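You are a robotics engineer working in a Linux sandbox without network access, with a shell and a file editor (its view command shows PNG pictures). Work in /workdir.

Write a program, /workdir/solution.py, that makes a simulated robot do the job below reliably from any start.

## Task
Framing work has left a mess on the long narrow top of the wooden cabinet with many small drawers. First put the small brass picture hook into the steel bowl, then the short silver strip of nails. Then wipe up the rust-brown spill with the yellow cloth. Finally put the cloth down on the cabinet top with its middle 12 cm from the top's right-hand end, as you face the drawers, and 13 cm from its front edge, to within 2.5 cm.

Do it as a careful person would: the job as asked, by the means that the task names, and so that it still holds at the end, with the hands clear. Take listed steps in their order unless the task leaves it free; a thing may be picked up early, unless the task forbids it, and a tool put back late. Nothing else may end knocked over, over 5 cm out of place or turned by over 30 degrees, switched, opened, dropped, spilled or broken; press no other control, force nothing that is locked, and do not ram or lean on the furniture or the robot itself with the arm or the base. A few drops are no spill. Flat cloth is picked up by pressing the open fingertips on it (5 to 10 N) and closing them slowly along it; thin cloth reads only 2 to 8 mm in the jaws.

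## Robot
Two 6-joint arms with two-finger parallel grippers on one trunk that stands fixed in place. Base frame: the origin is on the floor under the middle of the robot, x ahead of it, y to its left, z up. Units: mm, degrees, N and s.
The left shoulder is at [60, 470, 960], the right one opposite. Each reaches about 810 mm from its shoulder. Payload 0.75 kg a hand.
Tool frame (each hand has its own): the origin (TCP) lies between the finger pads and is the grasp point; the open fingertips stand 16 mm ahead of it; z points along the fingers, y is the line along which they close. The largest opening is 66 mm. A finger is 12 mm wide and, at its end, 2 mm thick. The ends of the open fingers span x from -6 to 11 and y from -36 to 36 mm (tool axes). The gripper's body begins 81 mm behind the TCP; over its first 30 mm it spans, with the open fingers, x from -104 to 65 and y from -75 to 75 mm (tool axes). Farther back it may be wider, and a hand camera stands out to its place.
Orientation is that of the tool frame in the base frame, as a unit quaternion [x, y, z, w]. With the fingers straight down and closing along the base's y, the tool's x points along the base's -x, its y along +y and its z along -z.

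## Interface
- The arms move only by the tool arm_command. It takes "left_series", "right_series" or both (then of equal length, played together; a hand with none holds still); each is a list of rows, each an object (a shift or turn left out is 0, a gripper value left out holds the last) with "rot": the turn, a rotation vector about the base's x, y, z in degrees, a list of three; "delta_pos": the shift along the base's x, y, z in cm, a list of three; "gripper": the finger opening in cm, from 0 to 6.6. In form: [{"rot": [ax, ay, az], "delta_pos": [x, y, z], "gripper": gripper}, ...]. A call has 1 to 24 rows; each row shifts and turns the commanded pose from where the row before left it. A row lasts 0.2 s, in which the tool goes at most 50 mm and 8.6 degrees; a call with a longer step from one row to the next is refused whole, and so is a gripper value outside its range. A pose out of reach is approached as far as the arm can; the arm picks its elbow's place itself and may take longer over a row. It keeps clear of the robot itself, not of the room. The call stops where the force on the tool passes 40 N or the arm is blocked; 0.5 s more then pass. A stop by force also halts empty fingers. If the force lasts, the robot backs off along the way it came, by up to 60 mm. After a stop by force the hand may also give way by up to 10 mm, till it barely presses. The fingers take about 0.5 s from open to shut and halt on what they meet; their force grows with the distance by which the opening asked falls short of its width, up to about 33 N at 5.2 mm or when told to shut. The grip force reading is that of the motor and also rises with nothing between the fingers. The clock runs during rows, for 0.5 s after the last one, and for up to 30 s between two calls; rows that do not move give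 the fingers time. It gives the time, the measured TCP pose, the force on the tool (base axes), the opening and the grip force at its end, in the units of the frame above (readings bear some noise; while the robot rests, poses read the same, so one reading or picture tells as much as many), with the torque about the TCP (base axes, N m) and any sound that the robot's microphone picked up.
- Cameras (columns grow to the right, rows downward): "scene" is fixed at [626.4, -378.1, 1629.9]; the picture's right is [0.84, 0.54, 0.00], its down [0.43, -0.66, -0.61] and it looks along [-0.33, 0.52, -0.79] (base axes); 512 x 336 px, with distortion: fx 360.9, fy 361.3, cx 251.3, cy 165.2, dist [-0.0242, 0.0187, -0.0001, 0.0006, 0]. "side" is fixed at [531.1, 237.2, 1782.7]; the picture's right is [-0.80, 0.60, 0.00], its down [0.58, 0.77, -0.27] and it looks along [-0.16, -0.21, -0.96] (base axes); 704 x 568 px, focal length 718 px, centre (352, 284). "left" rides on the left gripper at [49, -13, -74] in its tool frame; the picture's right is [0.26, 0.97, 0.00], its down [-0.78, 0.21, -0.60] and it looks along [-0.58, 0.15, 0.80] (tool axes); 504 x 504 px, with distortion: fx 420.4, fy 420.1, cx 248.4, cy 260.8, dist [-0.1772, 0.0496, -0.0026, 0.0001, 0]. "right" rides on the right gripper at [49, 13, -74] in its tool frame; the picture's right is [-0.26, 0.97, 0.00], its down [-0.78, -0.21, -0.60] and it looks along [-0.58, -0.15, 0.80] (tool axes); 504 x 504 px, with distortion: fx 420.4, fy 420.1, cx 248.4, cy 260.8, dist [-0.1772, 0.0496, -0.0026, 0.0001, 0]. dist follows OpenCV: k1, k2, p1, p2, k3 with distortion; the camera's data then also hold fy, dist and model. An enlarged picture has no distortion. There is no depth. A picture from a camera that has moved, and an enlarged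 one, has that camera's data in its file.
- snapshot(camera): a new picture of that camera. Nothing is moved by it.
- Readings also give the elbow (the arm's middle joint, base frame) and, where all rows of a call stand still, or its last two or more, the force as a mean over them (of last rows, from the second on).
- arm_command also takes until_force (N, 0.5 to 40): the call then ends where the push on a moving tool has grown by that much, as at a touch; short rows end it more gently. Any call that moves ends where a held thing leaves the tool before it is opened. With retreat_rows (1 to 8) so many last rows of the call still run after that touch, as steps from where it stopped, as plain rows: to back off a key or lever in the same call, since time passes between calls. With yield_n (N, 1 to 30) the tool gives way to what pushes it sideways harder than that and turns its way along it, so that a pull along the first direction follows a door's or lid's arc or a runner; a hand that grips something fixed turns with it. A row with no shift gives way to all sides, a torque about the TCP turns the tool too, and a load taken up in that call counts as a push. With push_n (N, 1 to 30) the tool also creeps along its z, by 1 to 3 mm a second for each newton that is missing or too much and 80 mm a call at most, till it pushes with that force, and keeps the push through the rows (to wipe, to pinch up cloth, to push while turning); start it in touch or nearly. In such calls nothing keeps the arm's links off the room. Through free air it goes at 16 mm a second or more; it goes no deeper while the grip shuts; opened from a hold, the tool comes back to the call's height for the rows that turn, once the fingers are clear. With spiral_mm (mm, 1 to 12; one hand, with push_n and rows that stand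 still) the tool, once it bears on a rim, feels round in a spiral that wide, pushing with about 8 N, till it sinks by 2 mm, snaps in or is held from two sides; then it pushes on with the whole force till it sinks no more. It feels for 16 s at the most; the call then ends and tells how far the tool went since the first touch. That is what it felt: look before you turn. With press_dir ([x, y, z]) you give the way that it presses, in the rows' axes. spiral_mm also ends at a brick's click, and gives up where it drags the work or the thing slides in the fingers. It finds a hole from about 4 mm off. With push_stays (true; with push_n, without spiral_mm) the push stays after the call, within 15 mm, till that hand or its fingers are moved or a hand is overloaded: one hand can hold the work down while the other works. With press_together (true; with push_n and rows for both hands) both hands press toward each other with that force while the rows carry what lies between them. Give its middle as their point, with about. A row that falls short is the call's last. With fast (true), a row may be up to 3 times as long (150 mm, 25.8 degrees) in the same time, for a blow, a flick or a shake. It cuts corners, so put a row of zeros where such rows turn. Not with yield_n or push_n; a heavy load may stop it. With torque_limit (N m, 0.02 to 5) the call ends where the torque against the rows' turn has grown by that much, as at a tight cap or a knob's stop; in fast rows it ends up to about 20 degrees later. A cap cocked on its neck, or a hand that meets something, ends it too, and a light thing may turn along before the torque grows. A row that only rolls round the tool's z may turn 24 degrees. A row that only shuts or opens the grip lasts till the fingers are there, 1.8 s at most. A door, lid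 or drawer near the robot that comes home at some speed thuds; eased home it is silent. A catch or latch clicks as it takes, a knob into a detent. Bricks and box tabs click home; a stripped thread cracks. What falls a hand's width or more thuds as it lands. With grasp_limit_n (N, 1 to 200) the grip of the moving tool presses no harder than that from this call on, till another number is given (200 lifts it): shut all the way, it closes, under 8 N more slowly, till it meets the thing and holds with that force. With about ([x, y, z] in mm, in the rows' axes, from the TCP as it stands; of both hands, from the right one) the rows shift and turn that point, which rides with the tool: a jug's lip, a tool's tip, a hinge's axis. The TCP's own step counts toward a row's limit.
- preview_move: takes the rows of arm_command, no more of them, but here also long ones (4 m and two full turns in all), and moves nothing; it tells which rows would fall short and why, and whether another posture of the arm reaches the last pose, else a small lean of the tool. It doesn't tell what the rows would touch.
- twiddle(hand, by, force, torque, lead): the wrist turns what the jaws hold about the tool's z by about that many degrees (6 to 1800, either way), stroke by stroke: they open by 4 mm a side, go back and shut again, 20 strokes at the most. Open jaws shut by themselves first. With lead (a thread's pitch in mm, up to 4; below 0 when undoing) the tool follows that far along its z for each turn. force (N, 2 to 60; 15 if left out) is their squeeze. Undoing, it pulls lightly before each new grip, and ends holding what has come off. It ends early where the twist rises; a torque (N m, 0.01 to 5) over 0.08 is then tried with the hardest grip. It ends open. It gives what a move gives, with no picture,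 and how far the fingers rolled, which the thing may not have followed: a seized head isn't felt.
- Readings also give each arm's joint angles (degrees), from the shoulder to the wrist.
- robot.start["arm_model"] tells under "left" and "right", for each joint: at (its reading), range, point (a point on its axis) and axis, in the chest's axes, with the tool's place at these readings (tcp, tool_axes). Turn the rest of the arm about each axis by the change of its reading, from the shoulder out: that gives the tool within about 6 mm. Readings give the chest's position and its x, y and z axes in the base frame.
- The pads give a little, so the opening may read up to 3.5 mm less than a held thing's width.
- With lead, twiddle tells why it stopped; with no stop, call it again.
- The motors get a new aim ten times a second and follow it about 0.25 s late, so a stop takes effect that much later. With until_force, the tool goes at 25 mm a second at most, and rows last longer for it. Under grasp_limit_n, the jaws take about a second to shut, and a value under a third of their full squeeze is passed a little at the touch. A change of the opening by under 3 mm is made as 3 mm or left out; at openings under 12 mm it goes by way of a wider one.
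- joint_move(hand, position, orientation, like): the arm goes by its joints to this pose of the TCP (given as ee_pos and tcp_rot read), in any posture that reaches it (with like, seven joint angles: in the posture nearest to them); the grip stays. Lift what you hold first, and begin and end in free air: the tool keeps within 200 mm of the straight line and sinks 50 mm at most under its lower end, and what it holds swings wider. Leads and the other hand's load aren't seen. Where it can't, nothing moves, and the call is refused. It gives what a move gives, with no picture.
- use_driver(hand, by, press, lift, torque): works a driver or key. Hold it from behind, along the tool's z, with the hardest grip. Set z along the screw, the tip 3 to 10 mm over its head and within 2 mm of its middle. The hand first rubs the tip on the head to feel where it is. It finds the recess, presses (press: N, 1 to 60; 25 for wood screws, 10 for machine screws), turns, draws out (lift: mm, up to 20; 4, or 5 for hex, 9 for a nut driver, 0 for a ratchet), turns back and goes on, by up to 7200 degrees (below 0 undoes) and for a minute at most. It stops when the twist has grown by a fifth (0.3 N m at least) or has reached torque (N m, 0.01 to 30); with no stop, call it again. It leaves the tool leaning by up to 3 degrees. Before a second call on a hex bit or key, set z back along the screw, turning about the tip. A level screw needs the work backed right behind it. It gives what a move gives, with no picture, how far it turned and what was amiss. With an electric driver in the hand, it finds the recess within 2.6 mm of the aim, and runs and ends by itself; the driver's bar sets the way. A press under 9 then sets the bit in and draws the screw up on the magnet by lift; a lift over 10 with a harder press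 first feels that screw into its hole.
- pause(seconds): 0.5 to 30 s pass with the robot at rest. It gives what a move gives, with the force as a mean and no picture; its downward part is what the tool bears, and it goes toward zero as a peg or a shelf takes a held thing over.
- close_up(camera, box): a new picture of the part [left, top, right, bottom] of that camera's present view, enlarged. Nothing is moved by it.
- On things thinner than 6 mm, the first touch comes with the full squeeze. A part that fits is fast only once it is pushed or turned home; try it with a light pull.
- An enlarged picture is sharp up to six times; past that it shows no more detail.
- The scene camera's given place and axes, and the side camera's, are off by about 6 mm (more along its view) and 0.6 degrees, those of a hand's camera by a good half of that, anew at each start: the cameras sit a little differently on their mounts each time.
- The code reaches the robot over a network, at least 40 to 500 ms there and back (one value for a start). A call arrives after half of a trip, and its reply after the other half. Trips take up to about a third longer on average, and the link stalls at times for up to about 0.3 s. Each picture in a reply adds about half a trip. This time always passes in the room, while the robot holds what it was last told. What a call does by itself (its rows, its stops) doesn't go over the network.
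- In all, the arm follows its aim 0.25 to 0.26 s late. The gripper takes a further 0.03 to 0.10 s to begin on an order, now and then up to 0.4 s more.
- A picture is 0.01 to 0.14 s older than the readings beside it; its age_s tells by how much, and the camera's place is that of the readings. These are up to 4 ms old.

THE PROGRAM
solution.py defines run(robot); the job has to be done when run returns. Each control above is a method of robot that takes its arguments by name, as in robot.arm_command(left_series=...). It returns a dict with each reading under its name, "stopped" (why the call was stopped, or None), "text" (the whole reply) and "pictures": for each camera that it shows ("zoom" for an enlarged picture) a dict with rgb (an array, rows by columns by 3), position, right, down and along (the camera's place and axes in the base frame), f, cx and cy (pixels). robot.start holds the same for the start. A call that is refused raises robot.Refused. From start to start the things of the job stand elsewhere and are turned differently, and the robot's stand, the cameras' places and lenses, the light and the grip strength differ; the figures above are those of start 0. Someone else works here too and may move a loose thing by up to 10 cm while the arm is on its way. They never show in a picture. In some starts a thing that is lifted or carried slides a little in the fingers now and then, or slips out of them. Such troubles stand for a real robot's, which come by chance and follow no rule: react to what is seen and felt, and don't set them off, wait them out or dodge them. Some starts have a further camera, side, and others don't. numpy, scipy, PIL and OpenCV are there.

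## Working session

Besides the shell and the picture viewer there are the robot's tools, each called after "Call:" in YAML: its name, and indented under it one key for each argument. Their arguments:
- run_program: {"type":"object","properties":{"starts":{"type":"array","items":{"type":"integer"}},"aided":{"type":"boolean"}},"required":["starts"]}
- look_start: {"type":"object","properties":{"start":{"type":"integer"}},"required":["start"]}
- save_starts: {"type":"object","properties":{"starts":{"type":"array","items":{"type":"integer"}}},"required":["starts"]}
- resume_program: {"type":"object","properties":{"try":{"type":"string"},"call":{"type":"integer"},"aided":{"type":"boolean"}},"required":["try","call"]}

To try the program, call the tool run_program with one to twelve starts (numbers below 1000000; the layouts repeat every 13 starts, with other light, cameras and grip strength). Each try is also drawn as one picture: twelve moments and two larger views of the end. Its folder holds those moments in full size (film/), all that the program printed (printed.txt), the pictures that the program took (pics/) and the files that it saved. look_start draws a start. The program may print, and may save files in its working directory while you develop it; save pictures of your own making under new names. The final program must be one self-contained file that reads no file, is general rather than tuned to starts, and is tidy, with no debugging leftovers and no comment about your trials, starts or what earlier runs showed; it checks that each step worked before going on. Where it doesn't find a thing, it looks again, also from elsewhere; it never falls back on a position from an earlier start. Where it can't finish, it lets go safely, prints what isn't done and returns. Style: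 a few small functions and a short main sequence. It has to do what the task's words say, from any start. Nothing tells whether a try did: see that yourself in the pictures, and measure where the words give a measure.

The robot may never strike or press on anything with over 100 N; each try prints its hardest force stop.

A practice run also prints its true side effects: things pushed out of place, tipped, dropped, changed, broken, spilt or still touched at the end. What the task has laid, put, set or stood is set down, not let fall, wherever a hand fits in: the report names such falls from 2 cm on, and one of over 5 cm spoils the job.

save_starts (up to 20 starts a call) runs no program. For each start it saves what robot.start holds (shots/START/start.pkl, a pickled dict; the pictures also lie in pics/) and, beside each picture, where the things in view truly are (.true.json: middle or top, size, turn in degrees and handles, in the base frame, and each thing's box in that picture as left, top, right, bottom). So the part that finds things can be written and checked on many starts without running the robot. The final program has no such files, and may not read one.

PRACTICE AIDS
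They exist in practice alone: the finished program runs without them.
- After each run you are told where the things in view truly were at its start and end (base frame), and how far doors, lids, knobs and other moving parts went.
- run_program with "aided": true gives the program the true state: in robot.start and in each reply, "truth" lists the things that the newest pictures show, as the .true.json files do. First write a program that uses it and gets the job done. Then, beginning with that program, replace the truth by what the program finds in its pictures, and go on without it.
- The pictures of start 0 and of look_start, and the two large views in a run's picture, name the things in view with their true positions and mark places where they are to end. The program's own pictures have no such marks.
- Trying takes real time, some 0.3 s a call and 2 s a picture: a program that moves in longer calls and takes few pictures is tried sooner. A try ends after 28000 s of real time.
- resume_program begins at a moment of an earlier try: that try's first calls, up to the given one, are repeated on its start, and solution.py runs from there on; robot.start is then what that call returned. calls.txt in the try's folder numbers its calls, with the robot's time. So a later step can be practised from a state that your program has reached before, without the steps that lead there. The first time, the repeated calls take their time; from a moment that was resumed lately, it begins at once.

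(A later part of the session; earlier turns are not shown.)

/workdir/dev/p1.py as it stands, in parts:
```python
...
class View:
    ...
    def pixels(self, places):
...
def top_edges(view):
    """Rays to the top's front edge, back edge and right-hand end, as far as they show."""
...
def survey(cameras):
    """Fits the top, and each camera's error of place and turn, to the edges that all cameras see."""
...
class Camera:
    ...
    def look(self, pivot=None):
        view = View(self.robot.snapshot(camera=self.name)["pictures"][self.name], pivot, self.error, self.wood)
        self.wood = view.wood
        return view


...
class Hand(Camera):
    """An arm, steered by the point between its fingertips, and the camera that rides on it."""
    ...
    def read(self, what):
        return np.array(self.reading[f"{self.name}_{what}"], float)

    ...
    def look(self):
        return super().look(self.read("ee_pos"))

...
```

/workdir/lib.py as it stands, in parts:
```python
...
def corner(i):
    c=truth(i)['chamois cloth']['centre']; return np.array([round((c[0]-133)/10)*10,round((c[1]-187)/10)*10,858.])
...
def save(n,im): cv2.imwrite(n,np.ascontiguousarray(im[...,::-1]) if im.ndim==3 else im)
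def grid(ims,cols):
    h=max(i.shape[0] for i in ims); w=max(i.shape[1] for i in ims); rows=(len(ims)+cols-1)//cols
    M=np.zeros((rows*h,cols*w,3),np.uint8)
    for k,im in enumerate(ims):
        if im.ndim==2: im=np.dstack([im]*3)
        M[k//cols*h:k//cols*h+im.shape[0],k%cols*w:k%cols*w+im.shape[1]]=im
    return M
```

View /workdir/v/a.png

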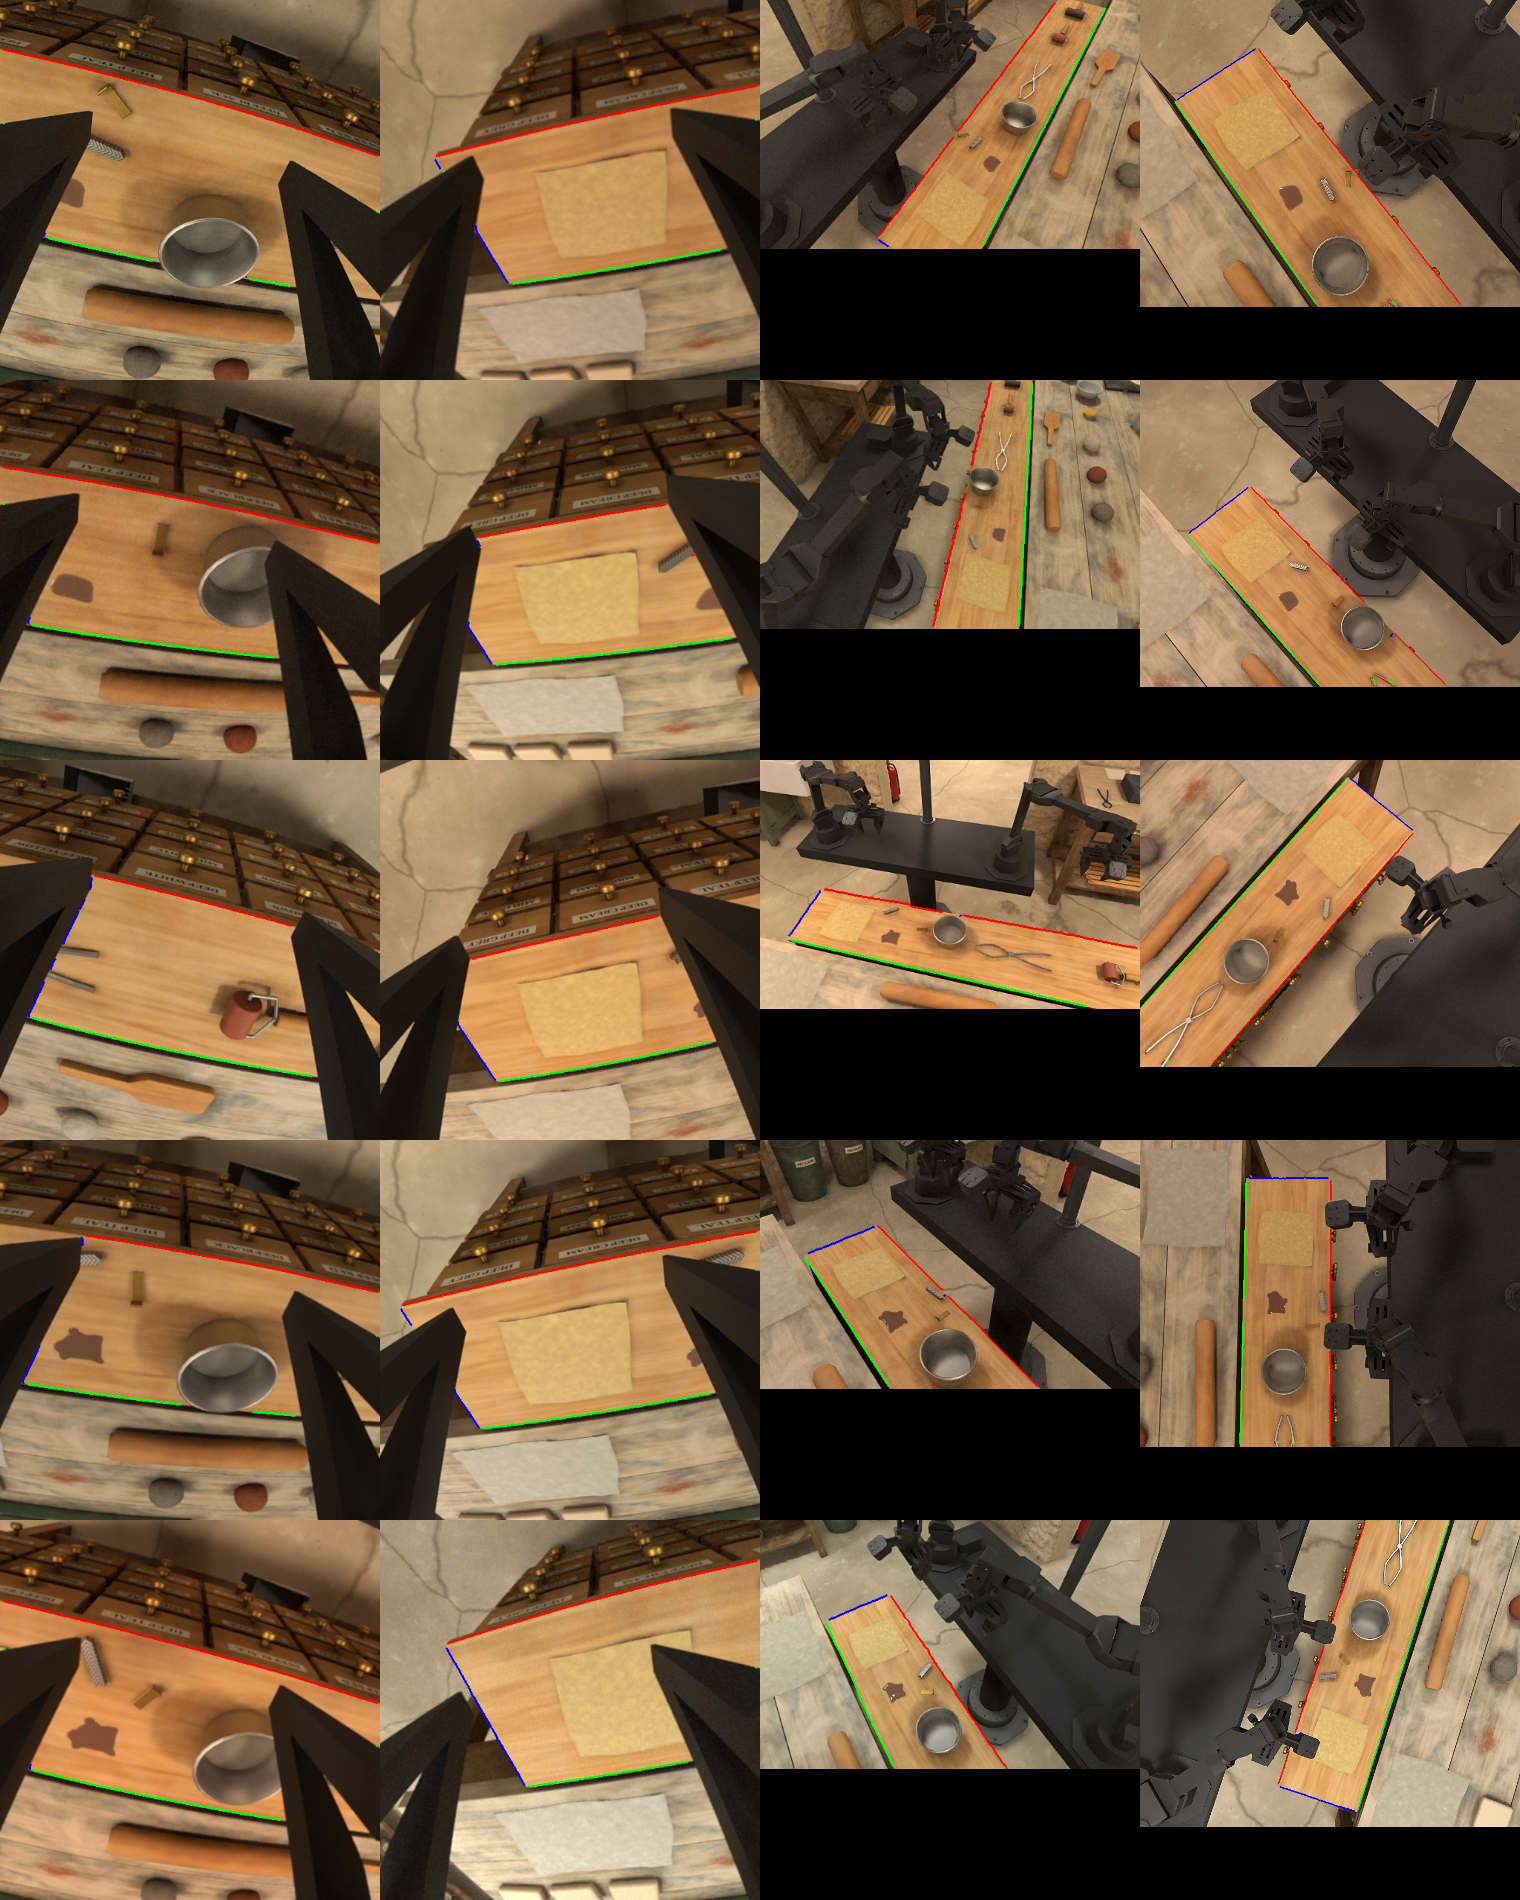

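Call:
run_program:
  starts: [0,1,3,6,8,14]

```text
start 0: the program ran to its end; ended at 18 s after 15 calls; force stops 0; side effects: none; picture: runs/008_start0/film.png
truly, at the start (base frame, mm): picture hook middle [386.0, 118.0, 865.0], turned -131.0 degrees; weighing bowl middle [523.0, 264.0, 888.0], turned -70.0 degrees; nail strip middle [441.0, 110.0, 863.0], turned 78.0 degrees; chamois cloth middle [493.0, -123.0, 859.0], its own corners [[415.0, -40.0, 864.0], [410.0, -196.0, 859.0], [567.0, -204.0, 860.0], [572.0, -46.0, 859.0]], 100% lying open; glaze library top top [490.0, 500.0, 858.0], turned -90.0 degrees; deep teal drawer middle [447.0, 105.0, 780.0], slid to 0.0 (shut 0.0, open 172.0); deep black drawer middle [447.0, 263.0, 780.0], slid to 0.0 (shut 0.0, open 172.0); deep cream drawer middle [447.0, -53.0, 780.0], slid to 0.0 (shut 0.0, open 172.0); deep grey drawer middle [447.0, -211.0, 780.0], slid to 0.0 (shut 0.0, open 172.0); deep red drawer middle [447.0, 421.0, 780.0], slid to 0.0 (shut 0.0, open 172.0); mid teal drawer middle [447.0, 105.0, 687.0], slid to 0.0 (shut 0.0, open 172.0)
truly, at the end (base frame, mm): picture hook middle [386.0, 118.0, 865.0], turned -131.0 degrees; weighing bowl middle [523.0, 264.0, 888.0], turned -70.0 degrees; nail strip middle [441.0, 110.0, 863.0], turned 78.0 degrees; chamois cloth middle [493.0, -123.0, 859.0], its own corners [[415.0, -40.0, 864.0], [410.0, -196.0, 859.0], [567.0, -204.0, 860.0], [572.0, -46.0, 859.0]], 100% lying open; glaze library top top [490.0, 500.0, 858.0], turned -90.0 degrees; deep black drawer middle [447.0, 263.0, 780.0], slid to 0.0 (shut 0.0, open 172.0); deep cream drawer middle [447.0, -53.0, 780.0], slid to 0.0 (shut 0.0, open 172.0); deep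 grey drawer middle [447.0, -211.0, 780.0], slid to 0.0 (shut 0.0, open 172.0); deep teal drawer middle [447.0, 105.0, 780.0], slid to 0.0 (shut 0.0, open 172.0); deep red drawer middle [447.0, 421.0, 780.0], slid to 0.0 (shut 0.0, open 172.0); dipping tongs middle [488.0, 524.0, 862.0], turned -90.0 degrees; dipping tongs leg middle [491.0, 521.0, 862.0], turned to 0.0 degrees (shut 0.0, open 40.0); mid black drawer middle [447.0, 263.0, 687.0], slid to 0.0 (shut 0.0, open 172.0); rolling pin middle [710.0, 300.0, 886.0], turned 92.0 degrees
truly, parts that move: deep teal drawer slides from 0 (shut) to 172 (open) mm: 0 at the start, 0 to 0 on the way, 0 at the end; deep black drawer slides from 0 (shut) to 172 (open) mm: 0 at the start, 0 to 0 on the way, 0 at the end; deep cream drawer slides from 0 (shut) to 172 (open) mm: 0 at the start, 0 to 0 on the way, 0 at the end; deep grey drawer slides from 0 (shut) to 172 (open) mm: 0 at the start, 0 to 0 on the way, 0 at the end; deep red drawer slides from 0 (shut) to 172 (open) mm: 0 at the start, 0 to 0 on the way, 0 at the end; mid teal drawer slides from 0 (shut) to 172 (open) mm: 0 at the start, 0 to 0 on the way, 0 at the end; mid grey drawer slides from 0 (shut) to 172 (open) mm: 0 at the start, 0 to 0 on the way, 0 at the end; mid cream drawer slides from 0 (shut) to 172 (open) mm: 0 at the start, 0 to 0 on the way, 0 at the end
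[ 363.  -308.6  862.1] 0.11 254.4 [-4.  -0.   0.9 -1.2 -0.7  1.3] [ 0.4 -1.5  0.1 -0.8 -1.9  0.7]

start 1: the program ran to its end; ended at 18 s after 15 calls; force stops 0; side effects: none; picture: runs/008_start1/film.png
truly, at the start (base frame, mm): picture hook middle [473.0, 122.0, 865.0], turned 140.0 degrees; weighing bowl middle [577.0, 275.0, 888.0], turned 91.0 degrees; nail strip middle [423.0, 54.0, 863.0], turned -111.0 degrees; chamois cloth middle [543.0, -123.0, 859.0], its own corners [[465.0, -40.0, 864.0], [460.0, -196.0, 859.0], [617.0, -204.0, 860.0], [622.0, -46.0, 859.0]], 100% lying open; glaze library top top [540.0, 500.0, 858.0], turned -90.0 degrees; brayer roller middle [540.0, 850.0, 878.0], turned to 0.3 degrees (shut 0.0, open 360.0); deep white drawer middle [497.0, 737.0, 780.0], slid to 0.0 (shut 0.0, open 172.0); narrow ink brayer middle [540.0, 924.0, 870.0], turned -90.0 degrees; deep brown drawer middle [497.0, 895.0, 780.0], slid to 0.0 (shut 0.0, open 172.0); dipping tongs middle [538.0, 524.0, 862.0], turned -90.0 degrees; dipping tongs leg middle [541.0, 521.0, 862.0], turned to 0.0 degrees (shut 0.0, open 40.0); deep yellow drawer middle [497.0, 579.0, 780.0], slid to 0.0 (shut 0.0, open 172.0); deep cream drawer middle [497.0, -53.0, 780.0], slid to 0.0 (shut 0.0, open 172.0); deep grey drawer middle [497.0, -211.0, 780.0], slid to 0.0 (shut 0.0, open 172.0); deep teal drawer middle [497.0, 105.0, 780.0], slid to 0.0 (shut 0.0, open 172.0)
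truly, at the end (base frame, mm): picture hook middle [473.0, 122.0, 865.0], turned 140.0 degrees; weighing bowl middle [577.0, 275.0, 888.0], turned 91.0 degrees; nail strip middle [423.0, 54.0, 863.0], turned -111.0 degrees; chamois cloth middle [543.0, -123.0, 859.0], its own corners [[465.0, -40.0, 864.0], [460.0, -196.0, 859.0], [617.0, -204.0, 860.0], [622.0, -46.0, 859.0]], 100% lying open; glaze library top top [540.0, 500.0, 858.0], turned -90.0 degrees; deep black drawer middle [497.0, 263.0, 780.0], slid to 0.0 (shut 0.0, open 172.0); deep grey drawer middle [497.0, -211.0, 780.0], slid to 0.0 (shut 0.0, open 172.0); deep teal drawer middle [497.0, 105.0, 780.0], slid to 0.0 (shut 0.0, open 172.0); deep cream drawer middle [497.0, -53.0, 780.0], slid to 0.0 (shut 0.0, open 172.0); deep red drawer middle [497.0, 421.0, 780.0], slid to 0.0 (shut 0.0, open 172.0); dipping tongs middle [538.0, 524.0, 862.0], turned -90.0 degrees; dipping tongs leg middle [541.0, 521.0, 862.0], turned to 0.0 degrees (shut 0.0, open 40.0)
truly, parts that move: brayer roller turns from 0 (shut) to 360 (open) degrees: 0.3 at the start, 0.3 to 0.3 on the way, 0.3 at the end; deep white drawer slides from 0 (shut) to 172 (open) mm: 0 at the start, 0 to 0 on the way, 0 at the end; deep brown drawer slides from 0 (shut) to 172 (open) mm: 0 at the start, 0 to 0 on the way, 0 at the end; dipping tongs leg turns from 0 (shut) to 40 (open) degrees: 0 at the start, 0 to 0 on the way, 0 at the end; deep yellow drawer slides from 0 (shut) to 172 (open) mm: 0 at the start, 0 to 0 on the way, 0 at the end; deep cream drawer slides from 0 (shut) to 172 (open) mm: 0 at the start, 0 to 0 on the way, 0 at the end; deep grey drawer slides from 0 (shut) to 172 (open) mm: 0 at the start, 0 to 0 on the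 way, 0 at the end; deep teal drawer slides from 0 (shut) to 172 (open) mm: 0 at the start, 0 to 0 on the way, 0 at the end
[ 413.2 -302.   865.4] -0.44 253.1 [-5.7  0.   0.5 -5.7 -1.7  0.9] [ 5.8  0.2 -0.9 -1.3  2.   1. ]

start 3: the program ran to its end; ended at 18 s after 15 calls; force stops 0; side effects: none; picture: runs/008_start3/film.png
truly, at the start (base frame, mm): picture hook middle [465.0, 173.0, 865.0], turned 0.0 degrees; weighing bowl middle [476.0, 282.0, 888.0], turned -44.0 degrees; nail strip middle [481.0, 12.0, 863.0], turned -57.0 degrees; chamois cloth middle [543.0, -123.0, 859.0], its own corners [[465.0, -40.0, 864.0], [460.0, -196.0, 859.0], [617.0, -204.0, 860.0], [622.0, -47.0, 859.0]], 100% lying open; glaze library top top [540.0, 500.0, 858.0], turned -90.0 degrees; deep teal drawer middle [497.0, 105.0, 780.0], slid to 0.0 (shut 0.0, open 172.0); deep black drawer middle [497.0, 263.0, 780.0], slid to 0.0 (shut 0.0, open 172.0); deep cream drawer middle [497.0, -53.0, 780.0], slid to 0.0 (shut 0.0, open 172.0); deep grey drawer middle [497.0, -211.0, 780.0], slid to 0.0 (shut 0.0, open 172.0)
truly, at the end (base frame, mm): picture hook middle [465.0, 173.0, 865.0], turned 0.0 degrees; weighing bowl middle [476.0, 282.0, 888.0], turned -44.0 degrees; nail strip middle [481.0, 12.0, 863.0], turned -57.0 degrees; chamois cloth middle [543.0, -123.0, 859.0], its own corners [[465.0, -40.0, 864.0], [460.0, -196.0, 859.0], [617.0, -204.0, 860.0], [622.0, -47.0, 859.0]], 100% lying open; glaze library top top [540.0, 500.0, 858.0], turned -90.0 degrees; deep black drawer middle [497.0, 263.0, 780.0], slid to 0.0 (shut 0.0, open 172.0); deep grey drawer middle [497.0, -211.0, 780.0], slid to 0.0 (shut 0.0, open 172.0); deep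 teal drawer middle [497.0, 105.0, 780.0], slid to 0.0 (shut 0.0, open 172.0); deep cream drawer middle [497.0, -53.0, 780.0], slid to 0.0 (shut 0.0, open 172.0); deep red drawer middle [497.0, 421.0, 780.0], slid to 0.0 (shut 0.0, open 172.0); dipping tongs middle [538.0, 524.0, 862.0], turned -90.0 degrees; dipping tongs leg middle [541.0, 521.0, 862.0], turned to 0.0 degrees (shut 0.0, open 40.0)
truly, parts that move: deep teal drawer slides from 0 (shut) to 172 (open) mm: 0 at the start, 0 to 0 on the way, 0 at the end; deep black drawer slides from 0 (shut) to 172 (open) mm: 0 at the start, 0 to 0 on the way, 0 at the end; deep cream drawer slides from 0 (shut) to 172 (open) mm: 0 at the start, 0 to 0 on the way, 0 at the end; deep grey drawer slides from 0 (shut) to 172 (open) mm: 0 at the start, 0 to 0 on the way, 0 at the end; mid cream drawer slides from 0 (shut) to 172 (open) mm: 0 at the start, 0 to 0 on the way, 0 at the end; mid teal drawer slides from 0 (shut) to 172 (open) mm: 0 at the start, 0 to 0 on the way, 0 at the end; deep red drawer slides from 0 (shut) to 172 (open) mm: 0 at the start, 0 to 0 on the way, 0 at the end; dipping tongs leg turns from 0 (shut) to 40 (open) degrees: 0 at the start, 0 to 0 on the way, 0 at the end
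[ 407.6 -307.3  853.4] -0.06 257.4 [-3.8 -0.   0.7  1.5 -3.4 -1.5] [ 3.5 -0.9 -0.1 -3.6 -1.7  2.3]

start 6: the program ran to its end; ended at 17 s after 15 calls; force stops 0; side effects: none; picture: runs/008_start6/film.png
truly, at the start (base frame, mm): picture hook middle [427.0, 187.0, 865.0], turned 27.0 degrees; weighing bowl middle [559.0, 206.0, 888.0], turned 121.0 degrees; nail strip middle [452.0, -72.0, 863.0], turned -22.0 degrees; chamois cloth middle [543.0, -173.0, 859.0], its own corners [[465.0, -90.0, 864.0], [460.0, -246.0, 859.0], [617.0, -254.0, 860.0], [622.0, -96.0, 859.0]], 100% lying open; glaze library top top [540.0, 450.0, 858.0], turned -90.0 degrees; deep cream drawer middle [497.0, -103.0, 780.0], slid to 0.0 (shut 0.0, open 172.0); deep grey drawer middle [497.0, -261.0, 780.0], slid to 0.0 (shut 0.0, open 172.0); deep teal drawer middle [497.0, 55.0, 780.0], slid to 0.0 (shut 0.0, open 172.0); deep black drawer middle [497.0, 213.0, 780.0], slid to 0.0 (shut 0.0, open 172.0)
truly, at the end (base frame, mm): picture hook middle [427.0, 187.0, 865.0], turned 27.0 degrees; weighing bowl middle [559.0, 206.0, 888.0], turned 121.0 degrees; nail strip middle [452.0, -72.0, 863.0], turned -22.0 degrees; chamois cloth middle [543.0, -173.0, 859.0], its own corners [[465.0, -90.0, 864.0], [460.0, -246.0, 859.0], [617.0, -254.0, 860.0], [622.0, -96.0, 859.0]], 100% lying open; glaze library top top [540.0, 450.0, 858.0], turned -90.0 degrees; deep black drawer middle [497.0, 213.0, 780.0], slid to 0.0 (shut 0.0, open 172.0); deep cream drawer middle [497.0, -103.0, 780.0], slid to 0.0 (shut 0.0, open 172.0); deep red drawer middle [497.0, 371.0, 780.0], slid to 0.0 (shut 0.0, open 172.0); deep grey drawer middle [497.0, -261.0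, 780.0], slid to 0.0 (shut 0.0, open 172.0); deep teal drawer middle [497.0, 55.0, 780.0], slid to 0.0 (shut 0.0, open 172.0); dipping tongs middle [538.0, 474.0, 862.0], turned -90.0 degrees; dipping tongs leg middle [541.0, 471.0, 862.0], turned to 0.0 degrees (shut 0.0, open 40.0)
truly, parts that move: deep cream drawer slides from 0 (shut) to 172 (open) mm: 0 at the start, 0 to 0 on the way, 0 at the end; deep grey drawer slides from 0 (shut) to 172 (open) mm: 0 at the start, 0 to 0 on the way, 0 at the end; deep teal drawer slides from 0 (shut) to 172 (open) mm: 0 at the start, 0 to 0 on the way, 0 at the end; deep black drawer slides from 0 (shut) to 172 (open) mm: 0 at the start, 0 to 0 on the way, 0 at the end; mid teal drawer slides from 0 (shut) to 172 (open) mm: 0 at the start, 0 to 0 on the way, 0 at the end; deep red drawer slides from 0 (shut) to 172 (open) mm: 0 at the start, 0 to 0 on the way, 0 at the end; dipping tongs leg turns from 0 (shut) to 40 (open) degrees: 0 at the start, 0 to 0 on the way, 0 at the end
[ 411.7 -353.5  863.6] -0.27 255.5 [-3.4 -0.   0.1 -2.9  1.  -3.4] [ 3.1  0.8 -0.4  0.6 -2.  -3.6]

start 8: the program ran to its end; ended at 18 s after 15 calls; force stops 0; side effects: none; picture: runs/008_start8/film.png
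truly, at the start (base frame, mm): picture hook middle [510.0, 176.0, 865.0], turned 100.0 degrees; weighing bowl middle [520.0, 287.0, 888.0], turned -111.0 degrees; nail strip middle [456.0, 32.0, 863.0], turned 125.0 degrees; chamois cloth middle [543.0, -123.0, 859.0], its own corners [[465.0, -40.0, 864.0], [460.0, -196.0, 859.0], [617.0, -204.0, 860.0], [622.0, -46.0, 859.0]], 100% lying open; glaze library top top [540.0, 500.0, 858.0], turned -90.0 degrees; brayer roller middle [540.0, 850.0, 878.0], turned to 0.3 degrees (shut 0.0, open 360.0); deep white drawer middle [497.0, 737.0, 780.0], slid to 0.0 (shut 0.0, open 172.0); narrow ink brayer middle [540.0, 924.0, 870.0], turned -90.0 degrees; dipping tongs middle [538.0, 524.0, 862.0], turned -90.0 degrees; dipping tongs leg middle [541.0, 521.0, 862.0], turned to 0.0 degrees (shut 0.0, open 40.0); deep brown drawer middle [497.0, 895.0, 780.0], slid to 0.0 (shut 0.0, open 172.0); deep yellow drawer middle [497.0, 579.0, 780.0], slid to 0.0 (shut 0.0, open 172.0); deep cream drawer middle [497.0, -53.0, 780.0], slid to 0.0 (shut 0.0, open 172.0); deep grey drawer middle [497.0, -211.0, 780.0], slid to 0.0 (shut 0.0, open 172.0); deep teal drawer middle [497.0, 105.0, 780.0], slid to 0.0 (shut 0.0, open 172.0); mid white drawer middle [497.0, 737.0, 687.0], slid to 0.0 (shut 0.0, open 172.0)
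truly, at the end (base frame, mm): picture hook middle [510.0, 176.0, 865.0], turned 100.0 degrees; weighing bowl middle [520.0, 287.0, 888.0], turned -111.0 degrees; nail strip middle [456.0, 32.0, 863.0], turned 125.0 degrees; chamois cloth middle [543.0, -123.0, 859.0], its own corners [[465.0, -40.0, 864.0], [460.0, -196.0, 859.0], [617.0, -204.0, 860.0], [622.0, -46.0, 859.0]], 100% lying open; glaze library top top [540.0, 500.0, 858.0], turned -90.0 degrees; deep black drawer middle [497.0, 263.0, 780.0], slid to 0.0 (shut 0.0, open 172.0); deep grey drawer middle [497.0, -211.0, 780.0], slid to 0.0 (shut 0.0, open 172.0); deep cream drawer middle [497.0, -53.0, 780.0], slid to 0.0 (shut 0.0, open 172.0); deep teal drawer middle [497.0, 105.0, 780.0], slid to 0.0 (shut 0.0, open 172.0); deep red drawer middle [497.0, 421.0, 780.0], slid to 0.0 (shut 0.0, open 172.0); dipping tongs middle [538.0, 524.0, 862.0], turned -90.0 degrees; dipping tongs leg middle [541.0, 521.0, 862.0], turned to 0.0 degrees (shut 0.0, open 40.0)
truly, parts that move: brayer roller turns from 0 (shut) to 360 (open) degrees: 0.3 at the start, 0.3 to 0.3 on the way, 0.3 at the end; deep white drawer slides from 0 (shut) to 172 (open) mm: 0 at the start, 0 to 0 on the way, 0 at the end; dipping tongs leg turns from 0 (shut) to 40 (open) degrees: 0 at the start, 0 to 0 on the way, 0 at the end; deep brown drawer slides from 0 (shut) to 172 (open) mm: 0 at the start, 0 to 0 on the way, 0 at the end; deep yellow drawer slides from 0 (shut) to 172 (open) mm: 0 at the start, 0 to 0 on the way, 0 at the end; deep cream drawer slides from 0 (shut) to 172 (open) mm: 0 at the start, 0 to 0 on the way, 0 at the end; deep grey drawer slides from 0 (shut) to 172 (open) mm: 0 at the start, 0 to 0 on the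 way, 0 at the end; deep teal drawer slides from 0 (shut) to 172 (open) mm: 0 at the start, 0 to 0 on the way, 0 at the end
[ 411.4 -310.2  862.3] 0.16 254.1 [ 4.  -0.  -0.6 -0.6  1.5 -0.7] [-4.7  1.6  0.1  2.6  0.5  0.6]

start 14: the program ran to its end; ended at 14 s after 15 calls; force stops 0; side effects: none; picture: runs/008_start14/film.png
truly, at the start (base frame, mm): picture hook middle [473.0, 122.0, 865.0], turned 140.0 degrees; weighing bowl middle [577.0, 275.0, 888.0], turned 91.0 degrees; nail strip middle [423.0, 54.0, 863.0], turned -111.0 degrees; chamois cloth middle [543.0, -123.0, 859.0], its own corners [[465.0, -40.0, 864.0], [460.0, -196.0, 859.0], [617.0, -204.0, 860.0], [622.0, -47.0, 859.0]], 100% lying open; glaze library top top [540.0, 500.0, 858.0], turned -90.0 degrees; deep teal drawer middle [497.0, 105.0, 780.0], slid to 0.0 (shut 0.0, open 172.0); deep black drawer middle [497.0, 263.0, 780.0], slid to 0.0 (shut 0.0, open 172.0); deep cream drawer middle [497.0, -53.0, 780.0], slid to 0.0 (shut 0.0, open 172.0); deep grey drawer middle [497.0, -211.0, 780.0], slid to 0.0 (shut 0.0, open 172.0)
truly, at the end (base frame, mm): picture hook middle [473.0, 122.0, 865.0], turned 140.0 degrees; weighing bowl middle [577.0, 275.0, 888.0], turned 91.0 degrees; nail strip middle [423.0, 54.0, 863.0], turned -111.0 degrees; chamois cloth middle [543.0, -123.0, 859.0], its own corners [[465.0, -40.0, 864.0], [460.0, -196.0, 859.0], [617.0, -204.0, 860.0], [622.0, -47.0, 859.0]], 100% lying open; glaze library top top [540.0, 500.0, 858.0], turned -90.0 degrees; deep black drawer middle [497.0, 263.0, 780.0], slid to 0.0 (shut 0.0, open 172.0); deep grey drawer middle [497.0, -211.0, 780.0], slid to 0.0 (shut 0.0, open 172.0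); deep cream drawer middle [497.0, -53.0, 780.0], slid to 0.0 (shut 0.0, open 172.0); deep teal drawer middle [497.0, 105.0, 780.0], slid to 0.0 (shut 0.0, open 172.0); deep red drawer middle [497.0, 421.0, 780.0], slid to 0.0 (shut 0.0, open 172.0); dipping tongs middle [538.0, 524.0, 862.0], turned -90.0 degrees; dipping tongs leg middle [541.0, 521.0, 862.0], turned to 0.0 degrees (shut 0.0, open 40.0)
truly, parts that move: deep teal drawer slides from 0 (shut) to 172 (open) mm: 0 at the start, 0 to 0 on the way, 0 at the end; deep black drawer slides from 0 (shut) to 172 (open) mm: 0 at the start, 0 to 0 on the way, 0 at the end; deep cream drawer slides from 0 (shut) to 172 (open) mm: 0 at the start, 0 to 0 on the way, 0 at the end; deep grey drawer slides from 0 (shut) to 172 (open) mm: 0 at the start, 0 to 0 on the way, 0 at the end; deep red drawer slides from 0 (shut) to 172 (open) mm: 0 at the start, 0 to 0 on the way, 0 at the end; dipping tongs leg turns from 0 (shut) to 40 (open) degrees: 0 at the start, 0 to 0 on the way, 0 at the end
[ 413.2 -300.4  893.1] -0.15 251.6 [-6.9 -0.   0.4 -6.  -3.7  1.4] [ 5.4  0.8 -0.1 -0.4 -1.5  1.4]
```

```bash
cd /workdir && cat > dev/t_survey2.py <<'EOF'
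import sys; sys.path.insert(0,'.')
from lib import *
import time
exec(open('dev/p1.py').read())
np.set_printoptions(precision=1,suppress=True,linewidth=220)
class Replay:
    def __init__(s,L,n): s.start=L[n][2]; s.L=L
    def snapshot(s,camera): return [r for k,kw,r in s.L if k=='snapshot' and kw['camera']==camera][0]
ims=[]
for d in sorted(glob.glob('runs/008*')):
    i=int(d.split('start')[1]); L=pickle.load(open(d+'/log.pkl','rb'))
    r=Replay(L,2); cams=[Hand(r,'left'),Hand(r,'right'),Camera(r,'scene'),Camera(r,'side')]
    for n in (3,4):
        for c in cams: c.error=np.zeros(6)
        top=survey(cams[:n])
        print(i,n,top.corner-corner(i),round(top.yaw,2),round(top.depth,1),*[c.error for c in cams[:n]])
    if i in (1,3,14,8):
      for c in cams:
        v=c.look(); im=r.snapshot(c.name)['pictures'][c.name]['rgb'].copy()
        for e,col in zip(top_edges(v),[(255,0,0),(0,255,0),(0,0,255)]):
            for p in v.pixels(v.place+e@v.axes*500): cv2.circle(im,tuple(p.round().astype(int)),1,col,-1)
        ims.append(cv2.resize(im,None,fx=400/im.shape[1],fy=400/im.shape[1]))
save('v/a.png',grid(ims,4))
print(L[3][2].keys(), L[3][2]['pictures']['left'].keys())
EOF
python3 dev/t_survey2.py; cat runs/008_start14/out.txt | cut -c1-220
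```

```text
0 3 [ 1.   0.8 -0.5] -0.07 253.2 [-2.  -0.   0.4 -1.2  0.1  1.1] [ 1.2 -1.2 -0.3 -0.8 -1.1  0.5] [ 0.7  1.3 -0.3  0.2 -0.1 -0.2]
0 4 [3.  1.4 4.1] 0.11 254.4 [-4.  -0.   0.9 -1.2 -0.7  1.3] [ 0.5 -1.5  0.1 -0.8 -1.9  0.7] [ 2.3  0.6  3.1  0.3 -0.2 -0.1] [ 1.2  0.9 -5.   0.3 -0.2 -0.2]
1 3 [ 3.   8.3 11.2] -0.6 253.2 [-5.   0.   0.5 -5.7 -2.1  0.7] [ 5.2  0.1 -0.7 -1.3  1.6  0.8] [-0.1 -0.2  0.4 -0.4  0.1 -0.4]
1 4 [3.2 8.1 7.4] -0.44 253.2 [-5.7  0.   0.5 -5.7 -1.7  0.9] [ 5.8  0.2 -0.9 -1.3  2.   1. ] [-0.7 -0.1  0.2 -0.3  0.1 -0.3] [ 0.7 -0.1  0.5 -0.1 -0.1 -0.2]
14 3 [ 0.9  7.5 29. ] -0.25 248.0 [-5.9 -0.   0.4 -6.  -2.5  1.4] [ 6.  -0.  -0.4 -0.5 -0.3  1.2] [-0.1  0.  -0.1 -0.1  0.  -0.5]
14 4 [ 3.2  9.6 35. ] -0.15 251.7 [-6.9 -0.   0.4 -6.  -3.7  1.4] [ 5.5  0.8 -0.1 -0.4 -1.5  1.4] [ 1.6  0.  -0.3 -0.  -0.2 -0.4] [-0.2 -0.8 -0.3 -0.2  0.  -0.1]
3 3 [ -2.3   1.6 -23.2] -0.25 263.6 [-3.9 -0.   0.7  1.5 -2.2 -1.7] [ 2.9  0.  -0.4 -3.6 -0.4  2.1] [ 1.1 -0.  -0.5 -0.  -0.1 -0.3]
3 4 [-2.4  2.7 -4.6] -0.06 257.4 [-3.8 -0.   0.7  1.5 -3.4 -1.5] [ 3.5 -0.9 -0.1 -3.6 -1.7  2.3] [ 0.6 -0.  -0.8 -0.1 -0.1 -0.1] [-0.3  0.9 -0.2  0.3  0.1 -0.3]
6 3 [0.4 6.9 8.6] -0.58 255.4 [-2.4 -0.   0.1 -2.9  0.7 -3.7] [ 2.   0.7 -0.2  0.7 -2.3 -3.9] [ 0.4 -0.7  0.2 -0.  -0.1  0.1]
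6 4 [1.7 6.5 5.7] -0.27 255.5 [-3.4 -0.   0.1 -2.9  1.  -3.4] [ 3.1  0.8 -0.4  0.6 -2.  -3.6] [-0.  -0.5 -0.4  0.1 -0.1  0.2] [ 0.3 -0.3  0.9  0.1 -0.2 -0.2]
8 3 [ 1.4 -1.5  5.4] 0.1 253.6 [ 4.6 -0.  -0.7 -0.6  1.4 -0.8] [-4.5  0.7  0.2  2.5  0.5  0.6] [-0.1 -0.7  0.8 -0.1  0.1  0.4]
8 4 [ 1.4 -0.2  4.3] 0.16 254.1 [ 4.  -0.  -0.6 -0.6  1.5 -0.7] [-4.7  1.6  0.1  2.6  0.5  0.6] [ 0.2 -0.3  0.9  0.   0.1  0.4] [ 0.5 -1.2 -0.  -0.1 -0.1 -0. ]
dict_keys(['stopped', 'text', 'taken', 'pictures']) dict_keys(['position', 'right', 'down', 'along', 'f', 'cx', 'cy', 'fy', 'dist', 'model', 'age_s', 'rgb'])
  #1 t1.8 r n6 d [  55.5 -170.6   11.7] g None p None -> [ 331.4 -271.1 1098.6] [15.1  7.1  0.3] F [10.8, 9.6, 10.4] w 66.0  
  #2 t3.2 l n3 d [ 24.6 -64.   10.5] g None p None -> [ 329.1  123.  1099.9] [-14.5   7.4  -0.2] F [-9.1, 12.5, -7.3] w 66.0  
  #3 snapshot {'camera': 'left'} 
  #4 snapshot {'camera': 'right'} 
  #5 snapshot {'camera': 'scene'} 
  #6 snapshot {'camera': 'side'} 
survey ((left, right, scene, side)) => Top([ 413.2 -300.4  893.1] -0.1 251.6) [1.2s]
    left [-6.9 -0.   0.4 -6.  -3.7  1.4]
    right [ 5.4  0.8 -0.1 -0.4 -1.5  1.4]
    scene [ 1.6  0.  -0.3 -0.  -0.2 -0.4]
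    side [-0.2 -0.8 -0.3 -0.2  0.  -0.1]
  #7 t6.5 l n3 d [0 0 0] g 0.0 p None -> [ 324.   120.4 1101.4] [-12.5  12.7  -5.2] F [-7.8, 11.3, -9.2] w 0.0  
  #8 snapshot {'camera': 'left'} 
  #9 t8.2 l n3 d [0 0 0] g 6.6 p None -> [ 324.4  120.4 1101.6] [-12.6  12.8  -5.2] F [-6.3, 10.8, -8.2] w 65.8  
  #10 t9.7 l n4 d [   5.7 -101.2  -21.5] g None p None -> [ 329.6   30.4 1075.2] [-23.6  11.3  -0. ] F [-0.7, 2.1, 0.7] w 65.8  ['left hand out of reach, approached as far as the arm can: row 4 (row 4: the arm is stretch
  #11 snapshot {'camera': 'left'} 
  #12 t12.2 l n7 d [  0.  199.2  24.7] g None p None -> [ 329.8  222.8 1096.2] [-15.7  11.6  -0. ] F [6.3, -7.6, 3.0] w 65.8  
  #13 snapshot {'camera': 'left'} 
  #14 t14.2 r n5 d [ -8.1 140.    1.2] g None p None -> [ 326.5 -130.  1100.8] [15.  12.6  0.5] F [-8.9, -14.7, -13.4] w 66.0  
  #15 snapshot {'camera': 'right'} 
```

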